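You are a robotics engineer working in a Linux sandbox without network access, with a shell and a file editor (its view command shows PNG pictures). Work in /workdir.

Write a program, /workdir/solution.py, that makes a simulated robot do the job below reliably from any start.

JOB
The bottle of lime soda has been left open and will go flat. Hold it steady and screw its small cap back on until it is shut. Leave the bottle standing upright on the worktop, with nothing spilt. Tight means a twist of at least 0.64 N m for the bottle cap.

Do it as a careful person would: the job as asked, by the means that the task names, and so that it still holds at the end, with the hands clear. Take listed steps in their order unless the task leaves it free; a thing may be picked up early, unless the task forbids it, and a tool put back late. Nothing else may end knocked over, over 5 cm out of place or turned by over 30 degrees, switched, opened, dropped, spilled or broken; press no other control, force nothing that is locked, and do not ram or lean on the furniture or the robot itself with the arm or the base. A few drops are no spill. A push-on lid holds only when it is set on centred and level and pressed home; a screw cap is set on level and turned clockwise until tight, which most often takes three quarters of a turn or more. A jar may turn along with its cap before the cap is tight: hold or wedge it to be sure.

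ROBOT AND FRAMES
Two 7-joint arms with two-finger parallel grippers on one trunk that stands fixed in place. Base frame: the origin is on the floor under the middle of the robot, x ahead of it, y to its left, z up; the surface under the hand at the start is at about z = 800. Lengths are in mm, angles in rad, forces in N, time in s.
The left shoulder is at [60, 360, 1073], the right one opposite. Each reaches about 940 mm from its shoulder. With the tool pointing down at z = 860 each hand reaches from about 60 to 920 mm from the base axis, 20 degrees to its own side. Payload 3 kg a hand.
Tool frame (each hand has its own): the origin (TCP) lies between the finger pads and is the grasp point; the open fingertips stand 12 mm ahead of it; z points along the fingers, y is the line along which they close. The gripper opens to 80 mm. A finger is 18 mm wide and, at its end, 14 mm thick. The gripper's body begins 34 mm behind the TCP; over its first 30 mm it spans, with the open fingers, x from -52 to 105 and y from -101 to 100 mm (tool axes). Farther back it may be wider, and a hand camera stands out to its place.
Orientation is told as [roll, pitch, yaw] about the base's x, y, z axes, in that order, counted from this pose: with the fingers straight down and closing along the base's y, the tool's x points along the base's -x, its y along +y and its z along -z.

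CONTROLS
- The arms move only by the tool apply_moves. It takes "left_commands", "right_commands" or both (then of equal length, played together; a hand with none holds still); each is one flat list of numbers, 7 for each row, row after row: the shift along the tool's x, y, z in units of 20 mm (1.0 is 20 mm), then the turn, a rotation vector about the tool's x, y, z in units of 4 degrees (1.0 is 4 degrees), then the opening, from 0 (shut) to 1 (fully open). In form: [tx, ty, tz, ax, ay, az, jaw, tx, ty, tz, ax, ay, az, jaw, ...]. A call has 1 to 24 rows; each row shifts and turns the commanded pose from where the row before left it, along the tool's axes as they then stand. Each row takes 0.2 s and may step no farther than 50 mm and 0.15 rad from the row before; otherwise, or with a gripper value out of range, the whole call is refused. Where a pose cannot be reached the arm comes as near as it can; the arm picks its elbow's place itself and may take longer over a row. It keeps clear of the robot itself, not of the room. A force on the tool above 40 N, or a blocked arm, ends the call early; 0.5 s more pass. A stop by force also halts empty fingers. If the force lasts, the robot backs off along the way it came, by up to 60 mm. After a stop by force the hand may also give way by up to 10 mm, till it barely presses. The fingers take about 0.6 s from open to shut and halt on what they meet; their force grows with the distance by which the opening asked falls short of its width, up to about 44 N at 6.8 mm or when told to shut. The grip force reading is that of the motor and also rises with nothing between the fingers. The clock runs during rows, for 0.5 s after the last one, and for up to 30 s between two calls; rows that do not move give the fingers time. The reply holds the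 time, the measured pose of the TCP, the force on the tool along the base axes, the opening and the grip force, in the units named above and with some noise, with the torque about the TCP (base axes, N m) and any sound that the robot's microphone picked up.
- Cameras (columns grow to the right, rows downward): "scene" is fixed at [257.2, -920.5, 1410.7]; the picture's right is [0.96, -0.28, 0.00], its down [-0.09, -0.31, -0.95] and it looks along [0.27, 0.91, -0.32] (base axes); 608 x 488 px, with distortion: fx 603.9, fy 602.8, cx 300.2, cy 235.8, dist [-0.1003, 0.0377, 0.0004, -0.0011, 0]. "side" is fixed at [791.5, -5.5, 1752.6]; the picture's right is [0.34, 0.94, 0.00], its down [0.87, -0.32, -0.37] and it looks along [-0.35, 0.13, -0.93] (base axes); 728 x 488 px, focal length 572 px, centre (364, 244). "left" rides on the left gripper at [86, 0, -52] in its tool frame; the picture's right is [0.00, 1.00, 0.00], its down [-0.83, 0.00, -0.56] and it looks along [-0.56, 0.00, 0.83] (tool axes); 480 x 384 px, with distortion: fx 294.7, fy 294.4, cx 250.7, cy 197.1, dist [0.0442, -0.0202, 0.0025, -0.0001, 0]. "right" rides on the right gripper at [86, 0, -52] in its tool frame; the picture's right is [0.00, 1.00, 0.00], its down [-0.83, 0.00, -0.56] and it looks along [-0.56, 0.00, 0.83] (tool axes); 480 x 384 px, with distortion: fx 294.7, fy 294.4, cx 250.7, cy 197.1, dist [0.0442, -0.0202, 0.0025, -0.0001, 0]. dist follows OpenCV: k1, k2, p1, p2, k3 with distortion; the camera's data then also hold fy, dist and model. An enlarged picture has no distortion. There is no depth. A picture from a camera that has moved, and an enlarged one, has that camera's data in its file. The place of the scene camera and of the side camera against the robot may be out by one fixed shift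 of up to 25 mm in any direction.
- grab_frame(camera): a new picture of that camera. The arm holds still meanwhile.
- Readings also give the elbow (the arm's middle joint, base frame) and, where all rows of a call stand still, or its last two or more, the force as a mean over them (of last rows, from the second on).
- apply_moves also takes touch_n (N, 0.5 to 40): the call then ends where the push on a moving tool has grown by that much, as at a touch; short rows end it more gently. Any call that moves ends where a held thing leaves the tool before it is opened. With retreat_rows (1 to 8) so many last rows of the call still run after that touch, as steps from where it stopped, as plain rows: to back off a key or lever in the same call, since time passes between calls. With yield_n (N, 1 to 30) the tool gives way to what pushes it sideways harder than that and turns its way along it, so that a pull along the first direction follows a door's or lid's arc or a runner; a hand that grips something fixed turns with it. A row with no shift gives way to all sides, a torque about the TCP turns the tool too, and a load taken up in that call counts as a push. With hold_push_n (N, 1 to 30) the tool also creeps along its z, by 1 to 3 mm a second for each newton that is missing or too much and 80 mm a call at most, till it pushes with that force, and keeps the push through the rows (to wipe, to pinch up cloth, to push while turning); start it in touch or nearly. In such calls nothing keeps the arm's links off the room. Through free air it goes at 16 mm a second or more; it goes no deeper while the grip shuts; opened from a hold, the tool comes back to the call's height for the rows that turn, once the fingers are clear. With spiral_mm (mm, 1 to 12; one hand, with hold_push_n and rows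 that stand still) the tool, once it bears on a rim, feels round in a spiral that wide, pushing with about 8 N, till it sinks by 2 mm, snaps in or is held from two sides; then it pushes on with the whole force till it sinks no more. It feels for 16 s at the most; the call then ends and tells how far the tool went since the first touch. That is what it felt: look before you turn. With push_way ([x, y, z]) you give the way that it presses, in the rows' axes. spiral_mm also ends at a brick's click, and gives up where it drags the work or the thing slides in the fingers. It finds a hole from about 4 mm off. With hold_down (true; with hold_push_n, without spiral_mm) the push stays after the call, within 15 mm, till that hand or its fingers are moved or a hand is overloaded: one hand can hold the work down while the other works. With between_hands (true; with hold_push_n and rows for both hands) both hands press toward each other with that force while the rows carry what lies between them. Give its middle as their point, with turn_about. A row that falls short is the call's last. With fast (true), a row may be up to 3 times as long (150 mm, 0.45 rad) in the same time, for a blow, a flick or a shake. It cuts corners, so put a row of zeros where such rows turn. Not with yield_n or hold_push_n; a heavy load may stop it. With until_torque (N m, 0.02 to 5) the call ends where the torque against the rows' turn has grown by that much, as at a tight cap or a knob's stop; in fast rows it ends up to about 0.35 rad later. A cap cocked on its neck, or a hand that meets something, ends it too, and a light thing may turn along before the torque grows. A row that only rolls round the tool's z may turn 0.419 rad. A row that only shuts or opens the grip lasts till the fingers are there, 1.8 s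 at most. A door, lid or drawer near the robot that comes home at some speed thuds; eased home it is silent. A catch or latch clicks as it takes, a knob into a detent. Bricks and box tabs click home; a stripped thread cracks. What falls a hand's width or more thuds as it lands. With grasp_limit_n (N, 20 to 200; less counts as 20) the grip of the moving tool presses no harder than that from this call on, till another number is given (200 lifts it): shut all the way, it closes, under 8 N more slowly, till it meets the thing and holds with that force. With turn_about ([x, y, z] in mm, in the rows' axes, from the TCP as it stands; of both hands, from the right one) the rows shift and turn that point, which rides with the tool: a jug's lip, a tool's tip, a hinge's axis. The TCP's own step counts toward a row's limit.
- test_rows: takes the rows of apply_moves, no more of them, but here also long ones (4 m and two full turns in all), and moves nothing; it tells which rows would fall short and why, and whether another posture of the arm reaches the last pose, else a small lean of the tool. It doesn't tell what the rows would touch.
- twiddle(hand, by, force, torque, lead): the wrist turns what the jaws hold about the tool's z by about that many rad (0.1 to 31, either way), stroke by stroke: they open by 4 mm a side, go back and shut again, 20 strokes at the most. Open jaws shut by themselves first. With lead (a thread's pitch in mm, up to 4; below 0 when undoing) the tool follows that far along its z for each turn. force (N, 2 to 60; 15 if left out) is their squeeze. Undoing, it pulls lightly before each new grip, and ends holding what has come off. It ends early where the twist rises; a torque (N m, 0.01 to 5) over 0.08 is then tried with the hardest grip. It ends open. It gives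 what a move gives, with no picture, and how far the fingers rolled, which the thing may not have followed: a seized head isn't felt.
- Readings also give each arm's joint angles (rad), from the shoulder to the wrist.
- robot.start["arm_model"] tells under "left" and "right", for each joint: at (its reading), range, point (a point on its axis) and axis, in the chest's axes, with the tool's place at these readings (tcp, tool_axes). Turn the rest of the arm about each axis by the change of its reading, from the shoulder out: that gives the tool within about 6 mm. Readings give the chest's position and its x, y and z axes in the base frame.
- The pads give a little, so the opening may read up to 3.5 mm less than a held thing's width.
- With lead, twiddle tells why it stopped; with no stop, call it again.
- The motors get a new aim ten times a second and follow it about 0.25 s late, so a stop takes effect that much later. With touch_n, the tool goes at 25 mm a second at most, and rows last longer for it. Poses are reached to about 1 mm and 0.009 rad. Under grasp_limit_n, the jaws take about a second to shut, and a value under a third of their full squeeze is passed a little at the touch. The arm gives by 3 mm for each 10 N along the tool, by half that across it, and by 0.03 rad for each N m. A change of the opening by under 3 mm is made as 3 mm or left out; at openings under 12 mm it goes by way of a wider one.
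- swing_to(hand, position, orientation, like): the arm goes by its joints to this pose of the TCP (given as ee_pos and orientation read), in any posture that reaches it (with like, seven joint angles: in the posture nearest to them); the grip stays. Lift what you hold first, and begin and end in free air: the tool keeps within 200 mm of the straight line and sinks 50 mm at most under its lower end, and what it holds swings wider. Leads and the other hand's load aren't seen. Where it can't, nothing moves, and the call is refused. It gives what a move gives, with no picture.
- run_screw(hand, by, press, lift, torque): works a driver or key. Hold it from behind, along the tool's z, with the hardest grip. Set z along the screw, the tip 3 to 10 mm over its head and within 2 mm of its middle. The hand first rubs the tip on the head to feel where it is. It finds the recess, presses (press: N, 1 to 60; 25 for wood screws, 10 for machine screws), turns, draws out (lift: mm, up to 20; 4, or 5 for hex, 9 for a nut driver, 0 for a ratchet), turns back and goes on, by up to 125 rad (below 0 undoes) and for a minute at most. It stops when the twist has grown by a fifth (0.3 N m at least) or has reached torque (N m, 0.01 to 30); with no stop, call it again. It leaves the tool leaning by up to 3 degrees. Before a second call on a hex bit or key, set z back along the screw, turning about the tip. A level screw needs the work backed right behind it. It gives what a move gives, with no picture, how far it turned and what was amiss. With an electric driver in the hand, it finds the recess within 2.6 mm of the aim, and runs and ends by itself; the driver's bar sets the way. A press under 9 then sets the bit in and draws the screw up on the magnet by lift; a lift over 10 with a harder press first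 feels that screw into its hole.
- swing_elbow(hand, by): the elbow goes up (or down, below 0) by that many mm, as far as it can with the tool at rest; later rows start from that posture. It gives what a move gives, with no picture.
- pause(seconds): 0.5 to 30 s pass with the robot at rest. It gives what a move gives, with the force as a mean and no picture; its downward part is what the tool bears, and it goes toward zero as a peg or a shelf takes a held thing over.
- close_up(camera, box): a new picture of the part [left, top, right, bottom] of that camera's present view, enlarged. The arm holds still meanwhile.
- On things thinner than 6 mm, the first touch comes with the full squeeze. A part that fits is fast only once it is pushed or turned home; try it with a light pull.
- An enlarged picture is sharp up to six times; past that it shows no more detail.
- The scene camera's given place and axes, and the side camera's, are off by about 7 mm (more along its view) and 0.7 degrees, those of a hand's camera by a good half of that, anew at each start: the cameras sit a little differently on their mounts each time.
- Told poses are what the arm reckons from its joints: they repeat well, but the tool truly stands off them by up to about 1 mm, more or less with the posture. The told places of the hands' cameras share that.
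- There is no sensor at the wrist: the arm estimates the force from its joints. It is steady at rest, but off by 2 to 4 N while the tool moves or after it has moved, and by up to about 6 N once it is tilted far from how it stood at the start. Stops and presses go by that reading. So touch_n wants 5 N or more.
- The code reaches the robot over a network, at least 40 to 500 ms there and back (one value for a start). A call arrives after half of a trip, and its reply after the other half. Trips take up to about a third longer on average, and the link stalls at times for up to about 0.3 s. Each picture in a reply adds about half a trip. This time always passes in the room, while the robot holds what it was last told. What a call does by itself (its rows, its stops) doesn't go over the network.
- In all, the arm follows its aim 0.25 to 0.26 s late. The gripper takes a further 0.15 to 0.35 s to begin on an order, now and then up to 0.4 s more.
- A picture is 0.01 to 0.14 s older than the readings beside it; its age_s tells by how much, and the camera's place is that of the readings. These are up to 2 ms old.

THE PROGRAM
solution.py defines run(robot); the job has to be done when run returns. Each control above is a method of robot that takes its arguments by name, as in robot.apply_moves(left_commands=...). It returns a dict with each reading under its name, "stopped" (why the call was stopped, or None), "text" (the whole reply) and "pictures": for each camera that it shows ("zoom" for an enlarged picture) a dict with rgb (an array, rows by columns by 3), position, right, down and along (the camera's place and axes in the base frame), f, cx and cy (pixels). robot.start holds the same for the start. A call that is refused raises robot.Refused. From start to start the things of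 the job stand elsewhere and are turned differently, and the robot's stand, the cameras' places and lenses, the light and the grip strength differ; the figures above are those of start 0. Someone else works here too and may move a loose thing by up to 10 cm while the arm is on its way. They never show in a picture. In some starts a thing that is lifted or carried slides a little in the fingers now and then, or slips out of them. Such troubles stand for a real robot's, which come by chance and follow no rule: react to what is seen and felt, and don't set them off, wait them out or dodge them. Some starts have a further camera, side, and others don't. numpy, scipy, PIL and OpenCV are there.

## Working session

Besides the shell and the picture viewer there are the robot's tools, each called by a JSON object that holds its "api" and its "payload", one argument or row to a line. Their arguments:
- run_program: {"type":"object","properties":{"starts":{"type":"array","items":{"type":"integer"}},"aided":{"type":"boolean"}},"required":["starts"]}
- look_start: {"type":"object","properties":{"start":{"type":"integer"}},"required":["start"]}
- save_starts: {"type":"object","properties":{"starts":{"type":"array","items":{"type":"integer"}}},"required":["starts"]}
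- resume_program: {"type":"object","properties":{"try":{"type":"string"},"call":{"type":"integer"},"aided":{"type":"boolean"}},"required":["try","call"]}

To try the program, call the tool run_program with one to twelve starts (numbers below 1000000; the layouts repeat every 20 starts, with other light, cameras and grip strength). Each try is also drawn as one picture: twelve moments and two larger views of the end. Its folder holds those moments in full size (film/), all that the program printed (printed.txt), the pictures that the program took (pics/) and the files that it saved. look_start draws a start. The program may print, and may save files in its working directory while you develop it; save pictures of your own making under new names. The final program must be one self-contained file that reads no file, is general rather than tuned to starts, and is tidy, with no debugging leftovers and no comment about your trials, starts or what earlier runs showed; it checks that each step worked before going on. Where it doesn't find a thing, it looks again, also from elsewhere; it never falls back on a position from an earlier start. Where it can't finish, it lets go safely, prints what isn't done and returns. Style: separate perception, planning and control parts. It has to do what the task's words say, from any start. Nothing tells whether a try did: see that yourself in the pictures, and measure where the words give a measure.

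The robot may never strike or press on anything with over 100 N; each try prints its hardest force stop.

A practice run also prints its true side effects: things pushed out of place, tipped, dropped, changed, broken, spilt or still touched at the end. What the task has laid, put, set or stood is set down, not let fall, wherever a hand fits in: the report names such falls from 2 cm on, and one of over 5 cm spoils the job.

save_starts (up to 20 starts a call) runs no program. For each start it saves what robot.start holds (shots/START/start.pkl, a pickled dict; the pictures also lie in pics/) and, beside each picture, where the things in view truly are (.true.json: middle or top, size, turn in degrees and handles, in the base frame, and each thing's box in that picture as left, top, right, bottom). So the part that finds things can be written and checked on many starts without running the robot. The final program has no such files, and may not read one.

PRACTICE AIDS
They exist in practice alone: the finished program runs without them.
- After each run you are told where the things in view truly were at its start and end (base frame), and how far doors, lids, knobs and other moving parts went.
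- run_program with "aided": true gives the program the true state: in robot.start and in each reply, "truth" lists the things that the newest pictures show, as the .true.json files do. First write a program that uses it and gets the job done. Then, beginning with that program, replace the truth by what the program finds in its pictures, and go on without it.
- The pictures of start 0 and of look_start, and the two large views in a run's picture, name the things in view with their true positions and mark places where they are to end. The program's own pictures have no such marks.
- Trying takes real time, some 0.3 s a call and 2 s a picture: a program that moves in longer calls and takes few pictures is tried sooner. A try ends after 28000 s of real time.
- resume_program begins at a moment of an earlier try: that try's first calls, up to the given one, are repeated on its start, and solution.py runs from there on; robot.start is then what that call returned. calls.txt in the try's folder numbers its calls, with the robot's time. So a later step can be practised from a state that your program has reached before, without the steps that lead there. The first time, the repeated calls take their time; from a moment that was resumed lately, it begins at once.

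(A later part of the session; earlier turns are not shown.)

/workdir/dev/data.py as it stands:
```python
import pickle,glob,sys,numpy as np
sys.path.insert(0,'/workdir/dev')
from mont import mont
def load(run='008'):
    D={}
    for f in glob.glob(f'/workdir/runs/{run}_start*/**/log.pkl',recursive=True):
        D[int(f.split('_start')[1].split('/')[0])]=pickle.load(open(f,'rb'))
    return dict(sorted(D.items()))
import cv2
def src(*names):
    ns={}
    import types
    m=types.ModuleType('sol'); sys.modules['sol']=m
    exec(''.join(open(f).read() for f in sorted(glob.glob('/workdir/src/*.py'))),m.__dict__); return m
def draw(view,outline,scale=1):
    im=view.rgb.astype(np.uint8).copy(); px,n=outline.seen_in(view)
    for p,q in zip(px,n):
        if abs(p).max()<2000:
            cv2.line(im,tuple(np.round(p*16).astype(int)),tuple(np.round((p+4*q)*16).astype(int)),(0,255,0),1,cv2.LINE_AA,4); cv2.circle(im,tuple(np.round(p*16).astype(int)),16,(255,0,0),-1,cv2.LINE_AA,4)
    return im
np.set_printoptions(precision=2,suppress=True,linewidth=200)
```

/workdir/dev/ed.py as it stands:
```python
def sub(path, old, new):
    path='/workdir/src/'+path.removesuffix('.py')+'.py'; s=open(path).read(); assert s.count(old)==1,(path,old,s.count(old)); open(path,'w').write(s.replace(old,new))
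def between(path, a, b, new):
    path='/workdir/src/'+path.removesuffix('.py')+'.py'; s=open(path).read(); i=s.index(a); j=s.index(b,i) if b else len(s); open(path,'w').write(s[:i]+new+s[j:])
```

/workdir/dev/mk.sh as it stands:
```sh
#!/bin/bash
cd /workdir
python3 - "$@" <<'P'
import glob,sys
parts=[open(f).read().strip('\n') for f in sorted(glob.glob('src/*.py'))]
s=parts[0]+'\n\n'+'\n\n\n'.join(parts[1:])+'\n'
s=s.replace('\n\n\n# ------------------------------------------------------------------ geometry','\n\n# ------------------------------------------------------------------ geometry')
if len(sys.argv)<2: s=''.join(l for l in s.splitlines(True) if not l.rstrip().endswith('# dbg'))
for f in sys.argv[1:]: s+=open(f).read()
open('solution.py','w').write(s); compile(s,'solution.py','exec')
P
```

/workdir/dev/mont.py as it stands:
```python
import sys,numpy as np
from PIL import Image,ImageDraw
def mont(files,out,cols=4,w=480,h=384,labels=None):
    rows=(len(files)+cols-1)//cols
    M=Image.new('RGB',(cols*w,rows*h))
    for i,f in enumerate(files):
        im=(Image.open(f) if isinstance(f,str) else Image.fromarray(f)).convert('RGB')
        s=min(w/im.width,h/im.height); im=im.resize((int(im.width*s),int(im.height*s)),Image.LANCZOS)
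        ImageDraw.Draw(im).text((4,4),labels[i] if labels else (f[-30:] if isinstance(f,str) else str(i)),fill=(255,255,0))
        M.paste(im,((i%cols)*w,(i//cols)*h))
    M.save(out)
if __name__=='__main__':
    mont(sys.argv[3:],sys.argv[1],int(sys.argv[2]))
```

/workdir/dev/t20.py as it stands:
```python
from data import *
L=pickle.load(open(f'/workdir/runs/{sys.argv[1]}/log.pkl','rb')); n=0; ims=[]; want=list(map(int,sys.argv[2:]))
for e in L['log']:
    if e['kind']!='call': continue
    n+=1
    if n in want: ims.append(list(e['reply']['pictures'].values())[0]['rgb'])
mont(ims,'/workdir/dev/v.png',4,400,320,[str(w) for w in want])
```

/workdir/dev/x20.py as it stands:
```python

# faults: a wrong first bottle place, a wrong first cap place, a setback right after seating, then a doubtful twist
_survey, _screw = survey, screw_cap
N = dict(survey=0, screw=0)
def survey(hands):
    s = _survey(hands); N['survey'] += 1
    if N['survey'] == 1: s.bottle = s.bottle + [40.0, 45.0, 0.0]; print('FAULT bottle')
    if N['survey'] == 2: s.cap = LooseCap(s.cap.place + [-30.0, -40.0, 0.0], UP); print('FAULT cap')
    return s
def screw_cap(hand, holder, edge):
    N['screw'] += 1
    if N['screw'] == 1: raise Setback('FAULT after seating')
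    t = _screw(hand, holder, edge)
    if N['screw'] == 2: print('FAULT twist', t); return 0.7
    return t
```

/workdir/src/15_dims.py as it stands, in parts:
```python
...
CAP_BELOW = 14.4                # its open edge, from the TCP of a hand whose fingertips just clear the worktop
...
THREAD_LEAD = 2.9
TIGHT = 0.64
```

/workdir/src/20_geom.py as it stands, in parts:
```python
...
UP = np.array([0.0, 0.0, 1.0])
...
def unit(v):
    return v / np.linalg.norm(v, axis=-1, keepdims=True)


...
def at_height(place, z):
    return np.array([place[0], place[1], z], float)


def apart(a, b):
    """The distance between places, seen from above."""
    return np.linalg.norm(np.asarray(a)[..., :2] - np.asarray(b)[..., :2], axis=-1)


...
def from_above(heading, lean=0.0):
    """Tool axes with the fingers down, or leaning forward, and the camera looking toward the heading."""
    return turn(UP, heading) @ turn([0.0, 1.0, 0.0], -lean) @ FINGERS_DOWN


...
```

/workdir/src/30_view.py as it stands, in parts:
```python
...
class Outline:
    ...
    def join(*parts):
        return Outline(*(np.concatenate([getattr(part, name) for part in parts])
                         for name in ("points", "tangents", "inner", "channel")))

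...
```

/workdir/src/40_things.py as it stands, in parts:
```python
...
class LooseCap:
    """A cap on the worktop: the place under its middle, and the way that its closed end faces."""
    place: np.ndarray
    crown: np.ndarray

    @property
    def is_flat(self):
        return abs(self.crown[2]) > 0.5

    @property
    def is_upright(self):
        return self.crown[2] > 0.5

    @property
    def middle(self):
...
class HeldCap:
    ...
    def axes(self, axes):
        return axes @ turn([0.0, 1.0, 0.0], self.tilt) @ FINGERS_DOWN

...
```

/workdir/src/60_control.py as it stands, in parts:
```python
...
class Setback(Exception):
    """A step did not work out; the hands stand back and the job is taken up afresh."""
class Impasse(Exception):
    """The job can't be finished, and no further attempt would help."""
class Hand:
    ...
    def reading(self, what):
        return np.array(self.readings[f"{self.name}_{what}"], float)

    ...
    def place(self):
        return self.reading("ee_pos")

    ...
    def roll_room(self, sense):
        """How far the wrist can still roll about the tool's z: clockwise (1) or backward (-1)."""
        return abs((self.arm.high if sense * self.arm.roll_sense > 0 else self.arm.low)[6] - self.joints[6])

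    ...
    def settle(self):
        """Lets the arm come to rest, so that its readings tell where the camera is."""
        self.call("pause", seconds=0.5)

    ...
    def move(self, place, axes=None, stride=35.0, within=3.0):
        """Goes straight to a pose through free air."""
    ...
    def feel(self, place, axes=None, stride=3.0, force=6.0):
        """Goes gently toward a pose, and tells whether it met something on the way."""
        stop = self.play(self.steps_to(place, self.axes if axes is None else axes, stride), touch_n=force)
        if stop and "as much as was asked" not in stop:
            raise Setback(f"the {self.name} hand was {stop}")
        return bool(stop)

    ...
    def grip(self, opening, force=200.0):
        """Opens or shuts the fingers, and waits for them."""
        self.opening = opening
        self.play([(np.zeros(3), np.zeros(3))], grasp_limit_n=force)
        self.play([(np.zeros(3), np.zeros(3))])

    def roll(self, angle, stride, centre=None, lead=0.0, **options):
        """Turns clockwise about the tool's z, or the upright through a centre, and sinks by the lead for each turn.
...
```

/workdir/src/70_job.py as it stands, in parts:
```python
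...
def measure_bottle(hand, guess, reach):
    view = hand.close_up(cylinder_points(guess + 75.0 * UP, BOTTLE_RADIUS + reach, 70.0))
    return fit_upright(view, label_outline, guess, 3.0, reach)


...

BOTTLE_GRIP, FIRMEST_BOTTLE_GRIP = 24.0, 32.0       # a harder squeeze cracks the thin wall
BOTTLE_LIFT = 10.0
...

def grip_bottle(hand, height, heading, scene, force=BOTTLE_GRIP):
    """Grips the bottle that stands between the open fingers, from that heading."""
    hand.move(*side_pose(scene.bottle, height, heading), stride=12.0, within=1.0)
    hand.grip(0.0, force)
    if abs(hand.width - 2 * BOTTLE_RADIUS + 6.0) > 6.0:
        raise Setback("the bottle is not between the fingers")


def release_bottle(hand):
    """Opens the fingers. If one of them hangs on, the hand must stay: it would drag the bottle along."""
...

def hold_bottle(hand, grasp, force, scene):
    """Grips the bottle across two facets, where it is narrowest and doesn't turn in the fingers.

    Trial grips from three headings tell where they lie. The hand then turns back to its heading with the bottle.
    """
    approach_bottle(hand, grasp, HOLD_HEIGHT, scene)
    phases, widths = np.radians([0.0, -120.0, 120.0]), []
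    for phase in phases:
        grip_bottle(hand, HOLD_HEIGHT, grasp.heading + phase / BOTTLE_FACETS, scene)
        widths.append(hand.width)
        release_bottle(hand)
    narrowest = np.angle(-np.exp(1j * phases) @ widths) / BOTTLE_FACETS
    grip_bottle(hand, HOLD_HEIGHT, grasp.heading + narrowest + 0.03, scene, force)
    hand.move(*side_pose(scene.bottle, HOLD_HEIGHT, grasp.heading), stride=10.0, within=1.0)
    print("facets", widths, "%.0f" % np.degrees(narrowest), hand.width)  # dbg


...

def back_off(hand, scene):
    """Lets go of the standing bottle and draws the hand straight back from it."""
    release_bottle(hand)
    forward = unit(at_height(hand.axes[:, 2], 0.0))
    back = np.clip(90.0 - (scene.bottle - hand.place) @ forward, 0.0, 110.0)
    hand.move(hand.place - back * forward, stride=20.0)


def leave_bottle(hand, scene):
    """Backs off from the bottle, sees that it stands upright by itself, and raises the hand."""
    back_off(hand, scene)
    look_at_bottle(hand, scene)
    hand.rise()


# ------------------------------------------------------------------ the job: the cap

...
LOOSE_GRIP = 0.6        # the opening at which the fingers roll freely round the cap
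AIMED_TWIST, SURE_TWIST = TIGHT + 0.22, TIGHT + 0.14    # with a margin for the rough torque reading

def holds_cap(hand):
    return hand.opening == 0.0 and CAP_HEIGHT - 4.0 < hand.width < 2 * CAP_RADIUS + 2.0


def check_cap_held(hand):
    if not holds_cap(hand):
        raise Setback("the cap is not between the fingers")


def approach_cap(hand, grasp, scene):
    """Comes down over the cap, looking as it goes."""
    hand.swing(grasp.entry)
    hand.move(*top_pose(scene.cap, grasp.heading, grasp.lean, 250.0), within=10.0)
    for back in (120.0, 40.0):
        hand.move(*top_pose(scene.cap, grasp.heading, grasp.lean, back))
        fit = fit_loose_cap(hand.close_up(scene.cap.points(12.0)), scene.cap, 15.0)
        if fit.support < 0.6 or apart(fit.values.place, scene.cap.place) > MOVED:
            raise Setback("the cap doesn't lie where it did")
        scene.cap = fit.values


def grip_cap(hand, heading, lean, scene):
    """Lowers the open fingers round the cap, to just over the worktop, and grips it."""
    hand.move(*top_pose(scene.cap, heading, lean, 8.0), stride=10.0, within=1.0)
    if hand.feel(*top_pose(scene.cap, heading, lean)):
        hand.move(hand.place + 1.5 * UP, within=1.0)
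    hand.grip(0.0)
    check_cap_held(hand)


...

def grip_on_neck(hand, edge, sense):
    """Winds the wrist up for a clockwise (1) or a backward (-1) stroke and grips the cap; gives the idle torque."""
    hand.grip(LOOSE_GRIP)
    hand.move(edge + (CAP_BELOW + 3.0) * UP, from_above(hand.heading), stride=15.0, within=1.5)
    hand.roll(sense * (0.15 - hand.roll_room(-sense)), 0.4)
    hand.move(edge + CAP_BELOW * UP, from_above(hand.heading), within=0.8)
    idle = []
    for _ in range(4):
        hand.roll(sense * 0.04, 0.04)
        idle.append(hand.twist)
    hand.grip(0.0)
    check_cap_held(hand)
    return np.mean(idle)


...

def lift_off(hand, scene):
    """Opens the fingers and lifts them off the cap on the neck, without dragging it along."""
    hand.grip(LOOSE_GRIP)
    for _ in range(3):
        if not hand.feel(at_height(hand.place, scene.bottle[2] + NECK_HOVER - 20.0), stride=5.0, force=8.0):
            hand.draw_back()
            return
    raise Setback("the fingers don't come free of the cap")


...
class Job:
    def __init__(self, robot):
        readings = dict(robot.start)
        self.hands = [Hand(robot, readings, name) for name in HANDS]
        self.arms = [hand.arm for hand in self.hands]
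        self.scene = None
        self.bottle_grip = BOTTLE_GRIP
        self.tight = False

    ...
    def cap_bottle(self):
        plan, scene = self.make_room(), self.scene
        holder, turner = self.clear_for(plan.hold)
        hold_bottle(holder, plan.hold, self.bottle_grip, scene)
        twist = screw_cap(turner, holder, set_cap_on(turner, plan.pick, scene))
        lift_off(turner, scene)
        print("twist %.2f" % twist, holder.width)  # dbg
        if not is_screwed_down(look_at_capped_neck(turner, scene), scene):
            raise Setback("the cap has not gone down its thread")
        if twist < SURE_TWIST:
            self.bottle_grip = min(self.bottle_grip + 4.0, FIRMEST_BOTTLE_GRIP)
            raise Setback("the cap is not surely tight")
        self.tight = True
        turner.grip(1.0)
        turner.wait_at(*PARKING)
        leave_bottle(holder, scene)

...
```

```bash
cd /workdir; cat > dev/t28.py <<'P'
from data import *
rows=[]
for d in sorted(sum((glob.glob('/workdir/runs/'+g) for g in sys.argv[1].split(',')),[])):
    try: L=[e for e in pickle.load(open(d+'/log.pkl','rb'))['log'] if e['kind']=='call' and e['name']=='apply_moves']
    except Exception: continue
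    i=0
    while i<len(L):
        if 'tighten' in L[i]['who']:
            j=i
            while 'tighten' in L[j]['who']: j+=1
            t='left' if 'left_commands' in L[i]['kw'] else 'right'; h='left' if t=='right' else 'right'
            T=lambda a,b,n: np.array([e['reply'][n+'_ft_torque'][2] for e in L[a:b]])
            ti,hi=T(i-7,i-3,t),T(i-9,i-1,h); tt=T(i,j,t)-ti.mean(); hh=-(T(i,j,h)-hi.mean()); w=[e['reply'][h+'_grip_width'] for e in L[i:j+2]]
            ha=-(T(j,j+4,h)-hi.mean())
            print(d.split('/')[-1],t[0],'sd %.3f %.3f'%(ti.std(ddof=1),hi.std(ddof=1)),'w',w[0],w[-1],'after',ha.round(2))
            print('    T',*('%3d'%(100*x) for x in tt[-16:])); print('    H',*('%3d'%(100*x) for x in hh[-16:]))
            m=tt>0.55
            if m.sum()>1: rows.append(((tt-hh)[m].mean(),(tt-hh)[m].std()))
            i=j
        else: i+=1
print(np.array(rows).T)
P
python3 dev/t28.py '026_*,028_*,029_*,030_*'
```

```text
026_start10 r sd 0.024 0.011 w 56.7 56.7 after [-0.13 -0.1  -0.11 -0.11]
    T   7  66  91  87  84
    H  -5  45  62  76  79
026_start13 r sd 0.073 0.012 w 56.2 56.6 after [0.08 0.09 0.11 0.08]
    T  23  36  63  56  61  74  48  66  72  76  82  91  89
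    H  25  52  60  69  72  75  61  68  81  85  91  91  98
026_start9 r sd 0.042 0.012 w 56.4 56.4 after [-0.22 -0.21 -0.2  -0.21]
    T  10  57  68  76  84  80  96
    H  -5  55  62  84  89  88  88
028_start3 l sd 0.069 0.057 w 56.8 56.8 after [ 0.04  0.03 -0.02  0.01]
    T  27  63  63  47  79  87  93
    H  20  65  75  89  96  97 109
029_start14 r sd 0.046 0.020 w 56.4 56.4 after [-0.12 -0.14 -0.14 -0.13]
    T  42  61  81  77  86  77  78  81  69  66  54  56  54  72  84 103
    H  52  68  72  78  90  90  87  84  80  73  73  63  60  73  86  90
029_start15 r sd 0.054 0.017 w 57.5 57.7 after [0.13 0.13 0.17 0.16]
    T  43  58  61  72  67  84  88  81  79  72  66  77  79  84  91 102
    H  58  67  75  80  76  82  87  87  84  83  70  79  86  90  94  95
029_start16 r sd 0.040 0.025 w 56.6 56.6 after [0.02 0.01 0.01 0.03]
    T   4  45  67  72  80  74  78  74  70  70  64  83  97  95
    H  -5  42  70  77  79  81  80  77  80  64  69  89  95  98
029_start17 r sd 0.029 0.008 w 57.6 57.6 after [0.23 0.22 0.23 0.21]
    T  26  62  71  79  78  71  63  69  85  97 109
    H   9  47  57  66  75  76  69  67  81  87  92
029_start18 r sd 0.012 0.018 w 57.8 57.8 after [-0.16 -0.16 -0.15 -0.15]
    T   9  45  47  62  75  71  77  85  90  88
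    H  -5  46  58  56  62  66  72  72  77  88
029_start19 r sd 0.049 0.016 w 56.6 56.9 after [-0.04 -0.02  0.01 -0.1 ]
    T  41  59  62  66  74  78  77  66  67  78  80  77  82  89  82  96
    H  36  45  57  70  70  70  59  51  56  70  75  72  74  76  79  87
029_start6 r sd 0.044 0.058 w 56.8 56.8 after [-0.01 -0.03 -0.01  0.06]
    T   1  13  21  17  17  12  11   3
    H  -4  -2  -2  -2  -3  -1  -2  -1
029_start6 r sd 0.076 0.031 w 57.0 57.0 after [-0.12 -0.1  -0.1  -0.11]
    T   9  44  54  52  52  73  89 104
    H  10  32  41  51  60  67  79  85
030_start0 r sd 0.017 0.009 w 57.2 57.2 after [0.11 0.14 0.13 0.14]
    T  27  49  56  63  76  82  87  87  94
    H  40  53  64  69  81  83  84 101  98
030_start0 r sd 0.024 0.028 w 56.7 57.0 after [-0.19 -0.19 -0.2  -0.18]
    T -11  43  73  95 102
    H  -9  32  72  81  98
030_start19 l sd 0.042 0.021 w 56.6 56.6 after [0.05 0.06 0.08 0.11]
    T  13  55  66  78  69  84  97 110
    H  17  54  60  71  79  88  95 101
030_start19 l sd 0.046 0.087 w 56.2 58.9 after [0.07 0.06 0.07 0.06]
    T  -4  42  83  88
    H   8  51  91  96
[[ 0.16 -0.06 -0.01 -0.11 -0.03 -0.05 -0.03  0.07  0.07  0.09  0.12 -0.05  0.05  0.01 -0.08]
 [ 0.09  0.05  0.06  0.05  0.07  0.05  0.04  0.08  0.05  0.05  0.05  0.05  0.06  0.06  0.  ]]
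```

```bash
cd /workdir; cat > dev/t29.py <<'P'
from data import *
for d in sorted(sum((glob.glob('/workdir/runs/'+g) for g in sys.argv[1].split(',')),[])):
    L=[e for e in pickle.load(open(d+'/log.pkl','rb'))['log'] if e['kind']=='call' and e['name']=='apply_moves']
    i=0
    while i<len(L):
        if 'tighten' in L[i]['who']:
            j=i
            while 'tighten' in L[j]['who']: j+=1
            t='left' if 'left_commands' in L[i]['kw'] else 'right'; h='left' if t=='right' else 'right'
            T=lambda a,b,n: np.array([e['reply'][n+'_ft_torque'][2] for e in L[a:b]])
            ti,hi=T(i-7,i-3,t),T(i-9,i-1,h); m=((T(i-1,j+1,t)-ti.mean())-(T(i-1,j+1,h)-hi.mean()))/2
            def rel(e):
                tr={x['name']:x for x in e['reply'].get('truth') or []}
                return (tr['bottle cap']['yaw']-tr['bottle of lime soda']['yaw']) if 'bottle cap' in tr and 'bottle of lime soda' in tr else np.nan
            r=np.array([rel(e) for e in L[i-1:j+1]]); r=-((r-r[0]+180)%360-180)
            print(d.split('/')[-1],' '.join('%d:%.0f'%(100*a,b) for a,b in zip(m,r)))
            i=j
        else: i+=1
P
python3 dev/t29.py '026_*,028_*,029_*,030_*'
```

```text
026_start10 -44:-0 1:-0 56:2 77:3 82:4 82:4 0:3
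026_start13 -14:-0 24:-0 44:1 62:3 63:3 67:4 75:5 55:5 67:5 77:6 81:7 87:8 91:8 94:9 -2:8
026_start9 -36:-0 2:1 56:1 65:3 80:5 87:6 84:8 92:8 -11:7
028_start3 -5:-0 24:1 64:1 69:3 68:5 88:7 92:9 101:10 1:10
029_start14 -37:-0 7:-0 47:-0 64:2 76:4 77:5 88:5 84:6 83:6 82:7 74:6 69:6 63:7 60:7 57:7 72:6 85:7 97:8 -3:7
029_start15 -26:-0 13:1 50:1 62:3 68:6 76:7 71:7 83:8 87:8 84:8 81:8 77:8 68:8 78:8 82:8 87:8 92:9 98:10 15:9
029_start16 -42:-0 0:1 43:1 68:2 74:4 79:6 77:6 79:6 75:6 75:6 67:6 66:6 86:6 96:7 96:8 3:7
029_start17 -16:-0 18:1 54:1 64:3 72:5 76:7 74:7 66:7 68:7 83:7 92:9 100:9 17:9
029_start18 -42:-0 1:-0 45:1 52:1 59:3 68:4 68:5 74:7 78:8 83:8 88:10 -12:9
029_start19 -40:-0 -1:2 38:2 52:4 59:6 68:7 72:7 74:7 68:7 58:7 61:7 74:7 77:9 74:10 78:10 82:11 80:11 91:11 0:10
029_start6 0:-0 -1:3 5:5 9:7 7:9 7:12 5:14 4:16 1:18 -1:18
029_start6 -21:-0 10:1 38:1 48:2 52:4 56:6 70:7 84:8 95:10 5:9
030_start0 -9:-0 34:-0 51:2 60:4 66:6 79:8 83:9 86:9 94:11 96:12 10:12
030_start0 -50:-0 -10:2 38:2 72:2 88:3 100:5 -13:4
030_start19 -29:-0 15:-0 54:-0 63:3 74:4 74:6 86:7 96:9 105:10 0:8
030_start19 -42:-0 2:1 47:2 87:2 92:3 -3:2
```

```bash
cd /workdir/dev; cat > e33.py <<'P'
from ed import *
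between('60_control','''    @property
    def twist(self):''','''    @property
    def heading(self):''','')
sub('70_job','BOTTLE_GRIP, FIRMEST_BOTTLE_GRIP = 24.0, 32.0       # a harder squeeze cracks the thin wall','BOTTLE_GRIP = 24.0      # a harder squeeze digs into the thin wall')
sub('70_job','def grip_bottle(hand, height, heading, scene, force=BOTTLE_GRIP):','def grip_bottle(hand, height, heading, scene):')
sub('70_job','hand.grip(0.0, force)','hand.grip(0.0, BOTTLE_GRIP)')
sub('70_job','def hold_bottle(hand, grasp, force, scene):','def hold_bottle(hand, grasp, scene):')
sub('70_job','narrowest + 0.03, scene, force)','narrowest + 0.03, scene)')
sub('70_job','''        self.bottle_grip = BOTTLE_GRIP
''','')
sub('70_job','plan.hold, self.bottle_grip, scene)','plan.hold, scene)')
sub('70_job','''            self.bottle_grip = min(self.bottle_grip + 4.0, FIRMEST_BOTTLE_GRIP)
''','')
between('70_job','def back_off(hand, scene):','def leave_bottle','''def back_off(hand, scene):
    """Lets go of the standing bottle and draws the hand straight back, seeing that the bottle doesn't come along."""
    release_bottle(hand)
    start, forward = hand.place, unit(at_height(hand.axes[:, 2], 0.0))
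    gap = (scene.bottle - start) @ forward
    if gap < 20.0:
        hand.move(start - 30.0 * forward, stride=10.0)
        fit = measure_bottle(hand, scene.bottle - 15.0 * forward, 25.0)
        print("back %.2f" % fit.support, fit.values - scene.bottle)  # dbg
        if fit.support > 0.4 and (fit.values - hand.place) @ forward < 15.0:
            hand.move(start, stride=10.0)
            raise Impasse("a finger doesn't come free of the bottle")
    hand.move(start - np.clip(90.0 - gap, 0.0, 110.0) * forward, stride=20.0)


''')
sub('70_job','AIMED_TWIST, SURE_TWIST = TIGHT + 0.22, TIGHT + 0.14    # with a margin for the rough torque reading','''FREE_TWIST = 0.25       # a cap that turns with less is still running down its thread
AIMED_TWIST, SURE_TWIST = TIGHT + 0.15, TIGHT + 0.1     # with a margin for the rough torque readings''')
between('70_job','def check_cap_held(hand):','def approach_cap','''def check_cap_held(hand):
    if not holds_cap(hand):
        raise Setback("the cap is not between the fingers")


def shut_on_cap(hand):
    hand.grip(0.0)
    check_cap_held(hand)


''')
sub('70_job','''        hand.move(hand.place + 1.5 * UP, within=1.0)
    hand.grip(0.0)
    check_cap_held(hand)
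''','''        hand.move(hand.place + 1.5 * UP, within=1.0)
    shut_on_cap(hand)
''')
between('70_job','def grip_on_neck(hand, edge, sense):','def lift_off','''def wind_up(hand, edge, sense):
    """Puts the loose fingers round the cap on the neck, ready for a clockwise (1) or a backward (-1) stroke."""
    hand.grip(LOOSE_GRIP)
    hand.move(edge + (CAP_BELOW + 3.0) * UP, from_above(hand.heading), stride=15.0, within=1.5)
    hand.roll(sense * (0.15 - hand.roll_room(-sense)), 0.4)
    hand.move(edge + CAP_BELOW * UP, from_above(hand.heading), within=0.8)


def unscrew_cap(hand, edge, scene):
    """Turns a cap that sits loose or askew on the neck backward until a light pull lifts it off."""
    for _ in range(4):
        wind_up(hand, edge, -1)
        shut_on_cap(hand)
        hand.roll(0.3 - hand.roll_room(-1), 0.1, lead=THREAD_LEAD)
        edge = at_height(edge, hand.place[2] - CAP_BELOW)
        if not hand.feel(hand.place + 18.0 * UP, force=8.0):
            scene.cap = LooseCap(scene.bottle, UP)
            return
    raise Setback("the cap doesn't come off the neck")


class Gauge:
    """The twist on the cap, as the mean of what the turning and the holding arm feel: their errors are their own."""

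    def __init__(self, turner, holder):
        self.turner, self.holder = turner, holder
        self.idle, self.widest = 0.0, holder.width + 1.0

    @property
    def twist(self):
        return (self.turner.reading("ft_torque") - self.holder.reading("ft_torque"))[2] / 2 - self.idle

    @property
    def bottle_turns(self):
        """A bottle that turns along prises the holding fingers apart."""
        return self.holder.width > self.widest

    def tare(self):
        """Takes what is read while the loose fingers roll clockwise for zero."""
        twists = []
        for _ in range(5):
            self.turner.roll(0.03, 0.03)
            twists.append(self.twist)
        self.idle += np.mean(twists[1:])

    def confirmed(self):
        """The twist, read once more if it is high."""
        first = self.twist
        if first > SURE_TWIST:
            self.turner.settle()
            print("(%d %d)" % (100 * first, 100 * self.twist), end=" ")  # dbg
        return (first + self.twist) / 2


def tighten(hand, gauge):
    """Turns on in small steps until the twist is high or the cap proves free; gives the most that it bore.

    The fingers may slide on the cap for a while before they bite again, so a falling twist doesn't end it.
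    """
    most = 0.0
    for step in range(60):
        if most > AIMED_TWIST or (step > 3 and most < FREE_TWIST) or hand.roll_room(1) < 0.1 or gauge.bottle_turns:
            break
        hand.roll(0.04 if gauge.twist < 0.4 else 0.02, 0.04)
        print("%d" % (100 * gauge.twist), end=" ")  # dbg
        most = max(most, gauge.confirmed())
    print("|")  # dbg
    return most


def turn_stroke(hand, gauge):
    """Turns the gripped cap as far as the wrist goes or until it is tight; gives the most twist that it bore."""
    twist = tighten(hand, gauge)
    while twist < FREE_TWIST and hand.roll_room(1) > 1.0 and not gauge.bottle_turns:
        if hand.roll(hand.roll_room(1) - 0.8, 0.1, lead=THREAD_LEAD, until_torque=0.35):
            twist = tighten(hand, gauge)
    return twist


def screw_cap(hand, holder, edge):
    """Turns the cap clockwise, stroke by stroke, until it is tight; gives the most twist that it bore."""
    gauge, twists = Gauge(hand, holder), [0.0]
    for _ in range(8):
        wind_up(hand, edge, 1)
        gauge.tare()
        shut_on_cap(hand)
        twists.append(turn_stroke(hand, gauge))
        if twists[-1] > AIMED_TWIST or sum(twist > 0.5 for twist in twists) == 3 or gauge.bottle_turns:
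            break
        edge = at_height(edge, hand.place[2] - CAP_BELOW)
    return max(twists)


''')
P
python3 e33.py; cd ..; dev/mk.sh dev/x20.py dev/tail.py; sed -n 1,3p runs/030_start19/calls.txt; python3 dev/calls.py 030_start19 370 400 | grep -n "swing" | cut -c1-120
```

```text
1 1.1 s swing_to
2 2.1 s apply_moves
3 3.2 s swing_to
3:372 473.8 r swing<wait_at<survey 0 {} [560.1, -230.6, 1220.1] [0.002, -0.002, 0.0] F [-1.5, -0.1, -0.2] T [-0.04, -0.2
4:373 476.2 l swing<wait_at<survey 0 {} [559.6, 231.1, 1220.5] [0.002, -0.002, -0.001] F [-1.6, 0.3, 0.3] T [0.0, -0.36,
19:386 483.1 r swing<wait_at<survey 0 {} [470.1, -330.5, 1219.8] [0.002, -0.003, 0.597] F [-1.6, -0.9, 0.4] T [0.16, -0.
20:387 485.7 l swing<wait_at<survey 0 {} [469.7, 329.8, 1220.4] [0.0, -0.002, -0.597] F [-1.4, -0.2, 0.1] T [0.01, -0.19
```

{"api": "run_program", "payload": {
  "starts": [19,21],
  "aided": true
}}

```text
start 19: the program ran to its end; ended at 594 s after 469 calls; force stops 0; side effects: none; picture: runs/031_start19/film.png
truly, at the start (base frame, mm): bottle of lime soda middle [596.0, 120.0, 907.0], turned -65.0 degrees; glass mug middle [866.0, 266.0, 847.0], turned 118.0 degrees
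truly, at the end (base frame, mm): bottle of lime soda middle [595.0, 120.0, 907.0], turned -65.0 degrees; bottle cap middle [595.0, 120.0, 1010.0], turned -128.0 degrees
truly, parts that move: kitchen scale tare button slides from 0 (shut) to 2 (open) mm: -0 at the start, -0 to -0 on the way, -0 at the end; kettle switch turns from 0 (shut) to 14 (open) degrees: 0 at the start, 0 to 0 on the way, 0 at the end; top drawer slides from 0 (shut) to 360 (open) mm: 0 at the start, 0 to 0 on the way, 0 at the end; electric kettle lid turns from 0 (shut) to 82 (open) degrees: -0 at the start, -0 to -0 on the way, -0 at the end; middle drawer slides from 0 (shut) to 360 (open) mm: 0 at the start, 0 to 0 on the way, 0 at the end
neck 0.86 0.99 0.56
cap 1.00 hollow 0.98 cos 0.78
FAULT bottle
plan [633.36 166.14] [727.32 -29.6 ] None (80, 1, array([630., 120.]))
Setback: the bottle doesn't stand where it did.
neck 0.88 0.99 0.56
cap 1.00 hollow 0.97 cos 0.79
FAULT cap
plan [593.42 121.22] [697.07 -69.23] (23, 1) None
facets [58.5, 57.7, 57.7] -15 56.9
Setback: the cap doesn't lie where it did.
back 0.93 [-0.36  0.61  0.21]
neck 0.85 0.97 0.55
cap 1.00 hollow 0.98 cos 0.79
plan [592.97 121.31] [727.1  -29.72] (26, 1) None
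facets [56.9, 58.1, 58.5] -1 56.6
seat [  0.02   0.7  206.31] [-1.29  0.03 14.99 -0.01]
Setback: FAULT after seating.
back 0.94 [-0.04 -0.02  0.29]
neck 0.88 0.63 0.96
plan [592.52 121.5 ] None (17, -1) None
facets [58.5, 57.7, 57.3] 13 56.9
capped [595.08 120.   205.41] 1.0
seat [  0.11  -0.18 206.56] [-1.59  0.1  14.04  0.  ]
5 4 1 4 |
1 1 6 4 |
1 6 5 13 |
9 55 68 71 77 (77 68) 73 77 (77 66) 74 (74 61) 81 (81 68) 83 (83 75) |
FAULT twist 0.7937500000000001
twist 0.70 56.6
capped [595.61 120.34 200.54] 0.95
Setback: the cap is not surely tight.
back 0.89 [-0.8   0.91  0.42]
neck 0.82 0.47 0.97
plan [592.29 121.36] None (17, -1) None
facets [56.6, 58.5, 58.5] -0 56.9
capped [595.56 119.73 200.47] 0.98
52 81 (81 78) |
twist 0.80 56.9
capped [596.02 119.71 200.55] 0.95
back 0.86 [ 0.26 -0.64  0.54]
Done: the cap is tight and the bottle stands upright.

start 21: the program ran to its end; ended at 670 s after 535 calls; force stops 0; side effects: none; picture: runs/031_start21/film.png
truly, at the start (base frame, mm): bottle of lime soda middle [695.0, 121.0, 907.0], turned 148.0 degrees; bottle cap middle [680.0, -80.0, 808.0], turned 0.0 degrees; glass mug middle [816.0, 216.0, 847.0], turned 118.0 degrees
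truly, at the end (base frame, mm): bottle of lime soda middle [650.0, 80.0, 907.0], turned 132.0 degrees; bottle cap middle [650.0, 80.0, 1010.0], turned -62.0 degrees
truly, parts that move: kitchen scale tare button slides from 0 (shut) to 2 (open) mm: -0 at the start, -0 to -0 on the way, -0 at the end; kettle switch turns from 0 (shut) to 14 (open) degrees: 0 at the start, 0 to 0 on the way, 0 at the end; top drawer slides from 0 (shut) to 360 (open) mm: 0 at the start, 0 to 0 on the way, 0 at the end; electric kettle lid turns from 0 (shut) to 82 (open) degrees: -0 at the start, -0 to -0 on the way, -0 at the end; middle drawer slides from 0 (shut) to 360 (open) mm: 0 at the start, 0 to 0 on the way, 0 at the end
neck 0.91 1.00 0.67
cap 1.00 hollow 0.98 cos 0.78
FAULT bottle
plan [732.01 166.46] [677.83 -79.63] None (96, 1, array([590., 140.]))
Setback: the bottle doesn't stand where it did.
neck 0.91 1.00 0.69
cap 1.00 hollow 0.97 cos 0.78
FAULT cap
plan [691.65 121.51] [ 647.73 -119.91] None (80, 1, array([590.,  80.]))
load [-10.91   3.1    2.61] 0.72
load [-11.08   3.09   2.32] 0.72
Setback: the gripped bottle's neck doesn't show.
back 0.86 [ 5.09 -9.24  1.34]
neck 0.88 1.00 0.67
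cap 1.00 hollow 0.97 cos 0.78
plan [680.22 118.76] [677.35 -79.11] None (77, 1, array([650.,  80.]))
back 0.65 [-1.25  1.21  0.85]
facets [57.6, 59.4, 59.4] 0 58.0
seat [  0.42   0.49 207.21] [-0.89  0.15 14.38 -0.01]
Setback: FAULT after seating.
back 0.91 [-0.86 -2.78  0.23]
neck 0.89 0.76 0.99
plan [646.72  81.04] None (19, -1) None
facets [58.0, 59.0, 59.8] -2 58.0
capped [649.99  79.26 205.29] 0.98
seat [  0.53  -0.01 205.63] [-1.57  0.11 14.69  0.02]
3 2 4 6 |
-1 0 0 2 |
-4 0 -1 -1 |
7 44 47 52 57 65 62 66 70 71 70 77 (77 72) 78 (78 66) 77 (77 67) 77 (77 73) 72 81 (81 70) 90 (90 78) |
FAULT twist 0.845
twist 0.70 58.0
capped [649.91  79.77 200.53] 0.9
Setback: the cap is not surely tight.
back 0.93 [0.31 1.62 0.83]
neck 0.88 0.42 1.00
plan [646.85  81.16] None (19, -1) None
facets [58.3, 59.0, 59.4] -2 58.0
capped [649.61  79.48 200.37] 0.99
45 68 77 (77 70) 71 72 67 68 81 (81 73) 89 (89 85) |
twist 0.87 58.0
capped [649.98  80.16 200.43] 0.98
back 0.91 [ 0.36 -0.31  0.92]
Done: the cap is tight and the bottle stands upright.
```

```bash
cd /workdir; python3 dev/calls.py 030_start19 374 400 | grep "fit \|grab" | cut -c1-150; python3 dev/t20.py 030_start19 375 377 389 391
```

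```text
375 grab_frame whole_view<survey<survey [('bottle o', [594.0, 120.0, 907.0], -64.0, 0), ('bottle c', [594.0, 120.0, 1010.0], -134.0, 0)]
      fit fit_mount_error whole_view [ 0.15 -0.2   0.06  0.    0.   -0.  ] 0.94
377 grab_frame whole_view<survey<survey [('bottle o', [594.0, 120.0, 907.0], -64.0, 0), ('bottle c', [594.0, 120.0, 1010.0], -134.0, 0)]
      fit fit_mount_error whole_view [-0.12 -0.07  0.11  0.   -0.    0.  ] 0.97
389 grab_frame whole_view<survey<survey [('bottle o', [594.0, 120.0, 907.0], -64.0, 0), ('bottle c', [594.0, 120.0, 1010.0], -134.0, 0)]
      fit fit_mount_error whole_view [ 0.08 -0.1   0.03  0.    0.   -0.  ] 0.94
391 grab_frame whole_view<survey<survey [('bottle o', [594.0, 120.0, 907.0], -64.0, 0), ('bottle c', [594.0, 120.0, 1010.0], -134.0, 0)]
      fit fit_mount_error whole_view [-0.46  0.04  0.04 -0.   -0.    0.  ] 0.98
```

View /workdir/dev/v.png

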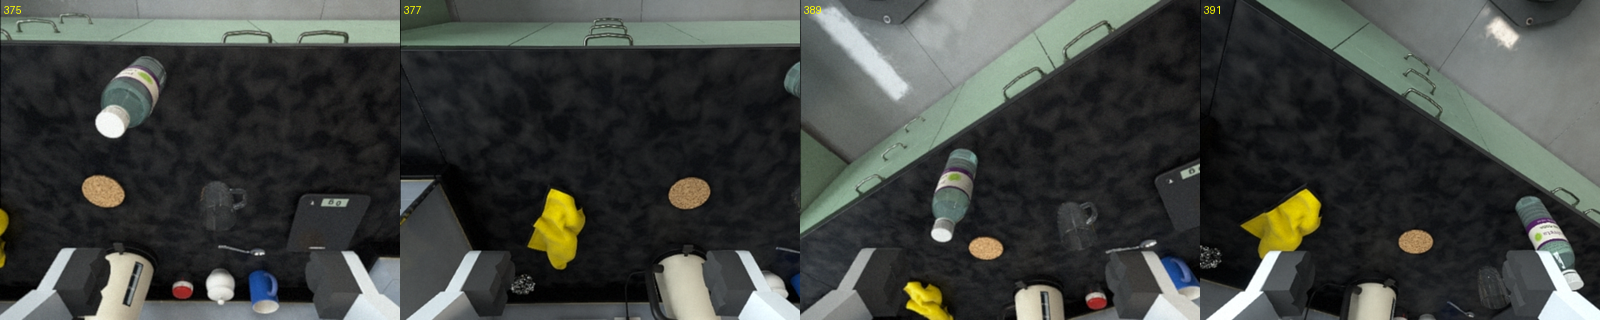

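```bash
cd /workdir; cat > dev/t30.py <<'P'
from data import *
for d in sorted(sum((glob.glob('/workdir/runs/'+g) for g in sys.argv[1].split(',')),[])):
    L=[e for e in pickle.load(open(d+'/log.pkl','rb'))['log'] if e['kind']=='call']; out=[]; on=False
    for e in L:
        r=e['reply']; tr={x['name']:x for x in r.get('truth') or []}
        if 'screw_cap' in e['who'] or 'lift_off' in e['who']:
            if 'left_ft_torque' not in r: continue
            t='left' if r['left_ee_pos'][2]>r['right_ee_pos'][2] else 'right'; h='left' if t=='right' else 'right'
            m=(r[t+'_ft_torque'][2]-r[h+'_ft_torque'][2])/2
            rel=(tr['bottle cap']['yaw']-tr['bottle of lime soda']['yaw']) if 'bottle cap' in tr else np.nan
            if 'tare' in e['who']: idle=m; out.append('T') if out[-1:]!=['T'] else 0
            elif 'tighten' in e['who'] or 'lift_off' in e['who'] and 'grip' in e['who']: out.append('%s%d:%.0f'%('p' if e['name']=='pause' else '',100*(m-idle),rel%360))
    print(d,*out); 
print(tr.get('bottle cap')); print(r['text'][-600:])
P
python3 dev/t30.py '031_*'
```

```text
Traceback (most recent call last):
  File "/workdir/dev/t30.py", line 12, in <module>
    elif 'tighten' in e['who'] or 'lift_off' in e['who'] and 'grip' in e['who']: out.append('%s%d:%.0f'%('p' if e['name']=='pause' else '',100*(m-idle),rel%360))
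                                                                                                                                                  ^^^^
NameError: name 'idle' is not defined
```

```bash
cd /workdir; sed -i 's/out=\[\]; on=False/out=[]; idle=0/' dev/t30.py; python3 dev/t30.py '031_*'
```

```text
/workdir/runs/031_start19 10:356 9:356 T 6:124 6:122 3:119 6:117 T 0:221 0:219 5:217 3:215 T 1:318 6:315 5:313 13:311 9:299 55:299 68:298 72:297 77:297 p69:297 74:296 77:296 p66:296 75:296 p62:296 81:295 p68:296 84:295 p75:296 -6:297 -7:297 T 51:297 80:296 p77:296 3:297 3:297
/workdir/runs/031_start21 9:225 8:225 T 3:355 3:353 4:351 6:348 T 0:94 0:92 1:89 4:87 T -3:195 1:193 0:191 0:188 8:175 46:175 49:174 54:173 59:172 66:171 64:170 67:170 72:169 72:168 72:167 79:166 p73:166 80:166 p67:166 79:166 p68:166 78:166 p74:166 74:166 83:166 p72:166 92:166 p79:166 -4:167 -3:167 T 47:166 71:166 79:166 p73:166 73:166 75:167 70:166 70:166 83:166 p76:166 91:166 p87:166 -7:167 -7:167
{'name': 'bottle cap', 'centre': [650.0, 80.0, 1010.0], 'size': [31.0, 31.0, 16.0], 'yaw': -62.0, 'tilt': 0, 'foot_top_z': [1002.0, 1018.0]}
.2
left_joint angles: [-0.23, -0.595, 0.009, 2.258, 0.003, 1.478, -0.225]
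left_elbow: [-46.1, 334.1, 1381.1]
right_ee_pos: [566.3, -17.1, 1220.0]
right_orientation: [-0.679, 1.571, -2.831]
right_contact_force: [-2.3, 1.4, -2.6]
right_ft_torque: [0.44, -0.19, -0.57]
right_grip_width: 79.6
right_gripper_force: 0.1
right_joint angles: [-1.37, 0.438, 2.026, 2.182, 2.374, 0.394, 0.323]
right_elbow: [153.0, -444.1, 1375.0]
right joints allow a turn about the tool's z of: [2.618, -4.189]
chest position: [-0.1, -0.0, 1073.0]
chest axes: [[1.0, -0.0001, 0.0], [0.0001, 1.0, -0.0001], [0.0, 0.0001, 1.0]]
```

```bash
cd /workdir; python3 dev/show.py '031_start21' has_slid,__init__ 0 12 4 2>&1 | head -14 | cut -c1-100; python3 dev/calls.py 031_start21 80 112 | grep -v "fit \|pause" | sed 's/<carry_bottle//;s/<move_bottle//' | cut -c1-170 | tail -22
```

```text
21/85 __init__ 0.84 [696.  118.9 798.7]
21/88 has_slid 0.78 [59.9  1.   5.8]
21/88 has_slid 0.75 [59.8  1.   5.8]
21/88 has_slid 0.20 [44.7  1.   6.8]
21/91 has_slid 0.72 [48.6  3.3  9.1]
21/91 has_slid 0.72 [49.2  3.5  5.3]
21/91 has_slid 0.71 [49.1  3.5  5.4]
21/94 has_slid 0.72 [48.5  3.3  8.8]
21/94 has_slid 0.72 [49.1  3.3  5. ]
21/94 has_slid 0.70 [49.1  3.4  5. ]
21/102 __init__ 0.43 [682.1 124.2 803.3]
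21/156 __init__ 0.89 [684.8 115.5 798.8]
21/159 has_slid 0.79 [59.4 -0.2  5.1]
21/159 has_slid 0.80 [59.4 -0.2  5.1]
86 90.4 l move 4 {} [692.1, 123.7, 947.5] [0.899, 1.571, -3.126] F [2.8, -1.7, -5.4] T [0.02, -0.35, -0.4] w 58.3 20.8   
88 close_up part_view<close_up<has_slid [('bottle o', [695.0, 121.0, 917.0], 147.0, 0), ('bottle c', [680.0, -80.0, 808.0], 0.0, 0)]
89 94.6 l move 3 {} [672.6, 117.2, 949.7] [-2.513, 1.568, -0.309] F [5.1, -1.3, 3.1] T [0.13, -0.28, -0.5] w 58.3 20.5   
91 close_up part_view<close_up<has_slid [('bottle o', [678.0, 114.0, 908.0], 142.0, 3), ('bottle c', [680.0, -80.0, 808.0], 0.0, 0)]
92 98.1 l move<stand_bottle 4 {} [676.1, 129.5, 951.4] [2.227, 1.494, -1.852] F [4.3, -4.0, -6.5] T [-0.04, -0.5, -0.28] w 58.3 20.9   
94 close_up part_view<close_up<has_slid [('bottle o', [680.0, 123.0, 910.0], 142.0, 4), ('bottle c', [680.0, -80.0, 808.0], 0.0, 0)]
95 101.4 l feel<lower_onto<stand_bottle 2 {'touch_n': 6.0} [676.3, 129.2, 949.5] [2.222, 1.494, -1.857] F [3.1, -3.8, -4.3] T [0.13, -0.38, -0.23] w 58.3 20.6  stopped in
96 102.6 l grip<release_bottle<stand_bottle 1 {'grasp_limit_n': 200.0} [676.3, 129.2, 949.7] [2.225, 1.494, -1.853] F [4.0, -3.6, 0.1] T [0.06, -0.42, -0.33] w 79.9 0.0  
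97 103.5 l grip<release_bottle<stand_bottle 1 {} [676.2, 129.2, 949.5] [2.22, 1.494, -1.859] F [4.0, -3.7, 0.3] T [0.09, -0.43, -0.31] w 79.9 0.1   
98 104.5 l move<grip_bottle 2 {} [675.5, 129.9, 938.2] [2.711, 1.567, -1.361] F [2.6, -3.1, 0.9] T [0.14, -0.31, -0.22] w 79.9 0.2   
99 107.0 l grip<grip_bottle 1 {'grasp_limit_n': 24.0} [675.8, 129.6, 938.7] [1.911, 1.564, -2.161] F [1.5, -2.8, 0.4] T [0.07, -0.4, -0.21] w 58.0 20.8   
100 107.8 l grip<grip_bottle 1 {} [675.8, 129.6, 938.7] [1.911, 1.564, -2.161] F [1.8, -3.0, 0.2] T [0.06, -0.44, -0.2] w 57.6 20.0   
102 close_up part_view<close_up<__init__ [('bottle o', [684.0, 118.0, 907.0], 142.0, 0), ('bottle c', [680.0, -80.0, 808.0], 0.0, 0)]
103 110.6 l grip<release_bottle<back_off 1 {'grasp_limit_n': 200.0} [675.9, 129.6, 938.7] [1.916, 1.564, -2.155] F [2.4, -2.6, 0.4] T [0.05, -0.41, -0.22] w 79.6 0.0   
104 111.5 l grip<release_bottle<back_off 1 {} [675.8, 129.6, 938.7] [1.911, 1.564, -2.161] F [2.4, -2.7, 0.3] T [0.05, -0.39, -0.21] w 79.6 0.0   
105 112.9 l move<back_off<stand_back 4 {} [658.0, 153.7, 938.8] [1.846, 1.564, -2.225] F [4.8, -4.8, -0.7] T [-0.08, -0.49, -0.39] w 79.6 0.1   
107 close_up part_view<close_up<measure_bottle [('bottle o', [684.0, 118.0, 907.0], 142.0, 0), ('bottle c', [680.0, -80.0, 808.0], 0.0, 0)]
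108 115.8 l move<back_off<stand_back 3 {} [624.6, 198.6, 938.1] [1.876, 1.564, -2.196] F [5.4, -3.1, -0.3] T [-0.12, -0.47, -0.45] w 79.6 0.2   
109 117.7 l move<draw_back<rise 6 {} [624.4, 200.2, 1063.7] [1.581, 1.562, -2.492] F [3.8, -1.7, -0.6] T [-0.01, -0.45, -0.44] w 79.6 0.0   
110 119.4 l move<rise<stand_back 5 {} [623.0, 198.4, 1221.2] [1.754, 1.564, -2.32] F [3.4, -2.6, -1.0] T [-0.19, -0.55, -0.37] w 79.6 0.2   
111 123.2 l swing<wait_at<survey 0 {} [560.2, 230.7, 1220.0] [-0.002, 0.0, 0.002] F [0.6, -0.9, -1.1] T [0.05, -0.05, -0.1] w 79.6 0.0   
112 125.6 r swing<wait_at<survey 0 {} [559.5, -231.5, 1220.2] [0.0, -0.004, 0.002] F [-0.1, -0.9, -0.2] T [0.14, 0.04, -0.13] w 79.9 0.1   
```

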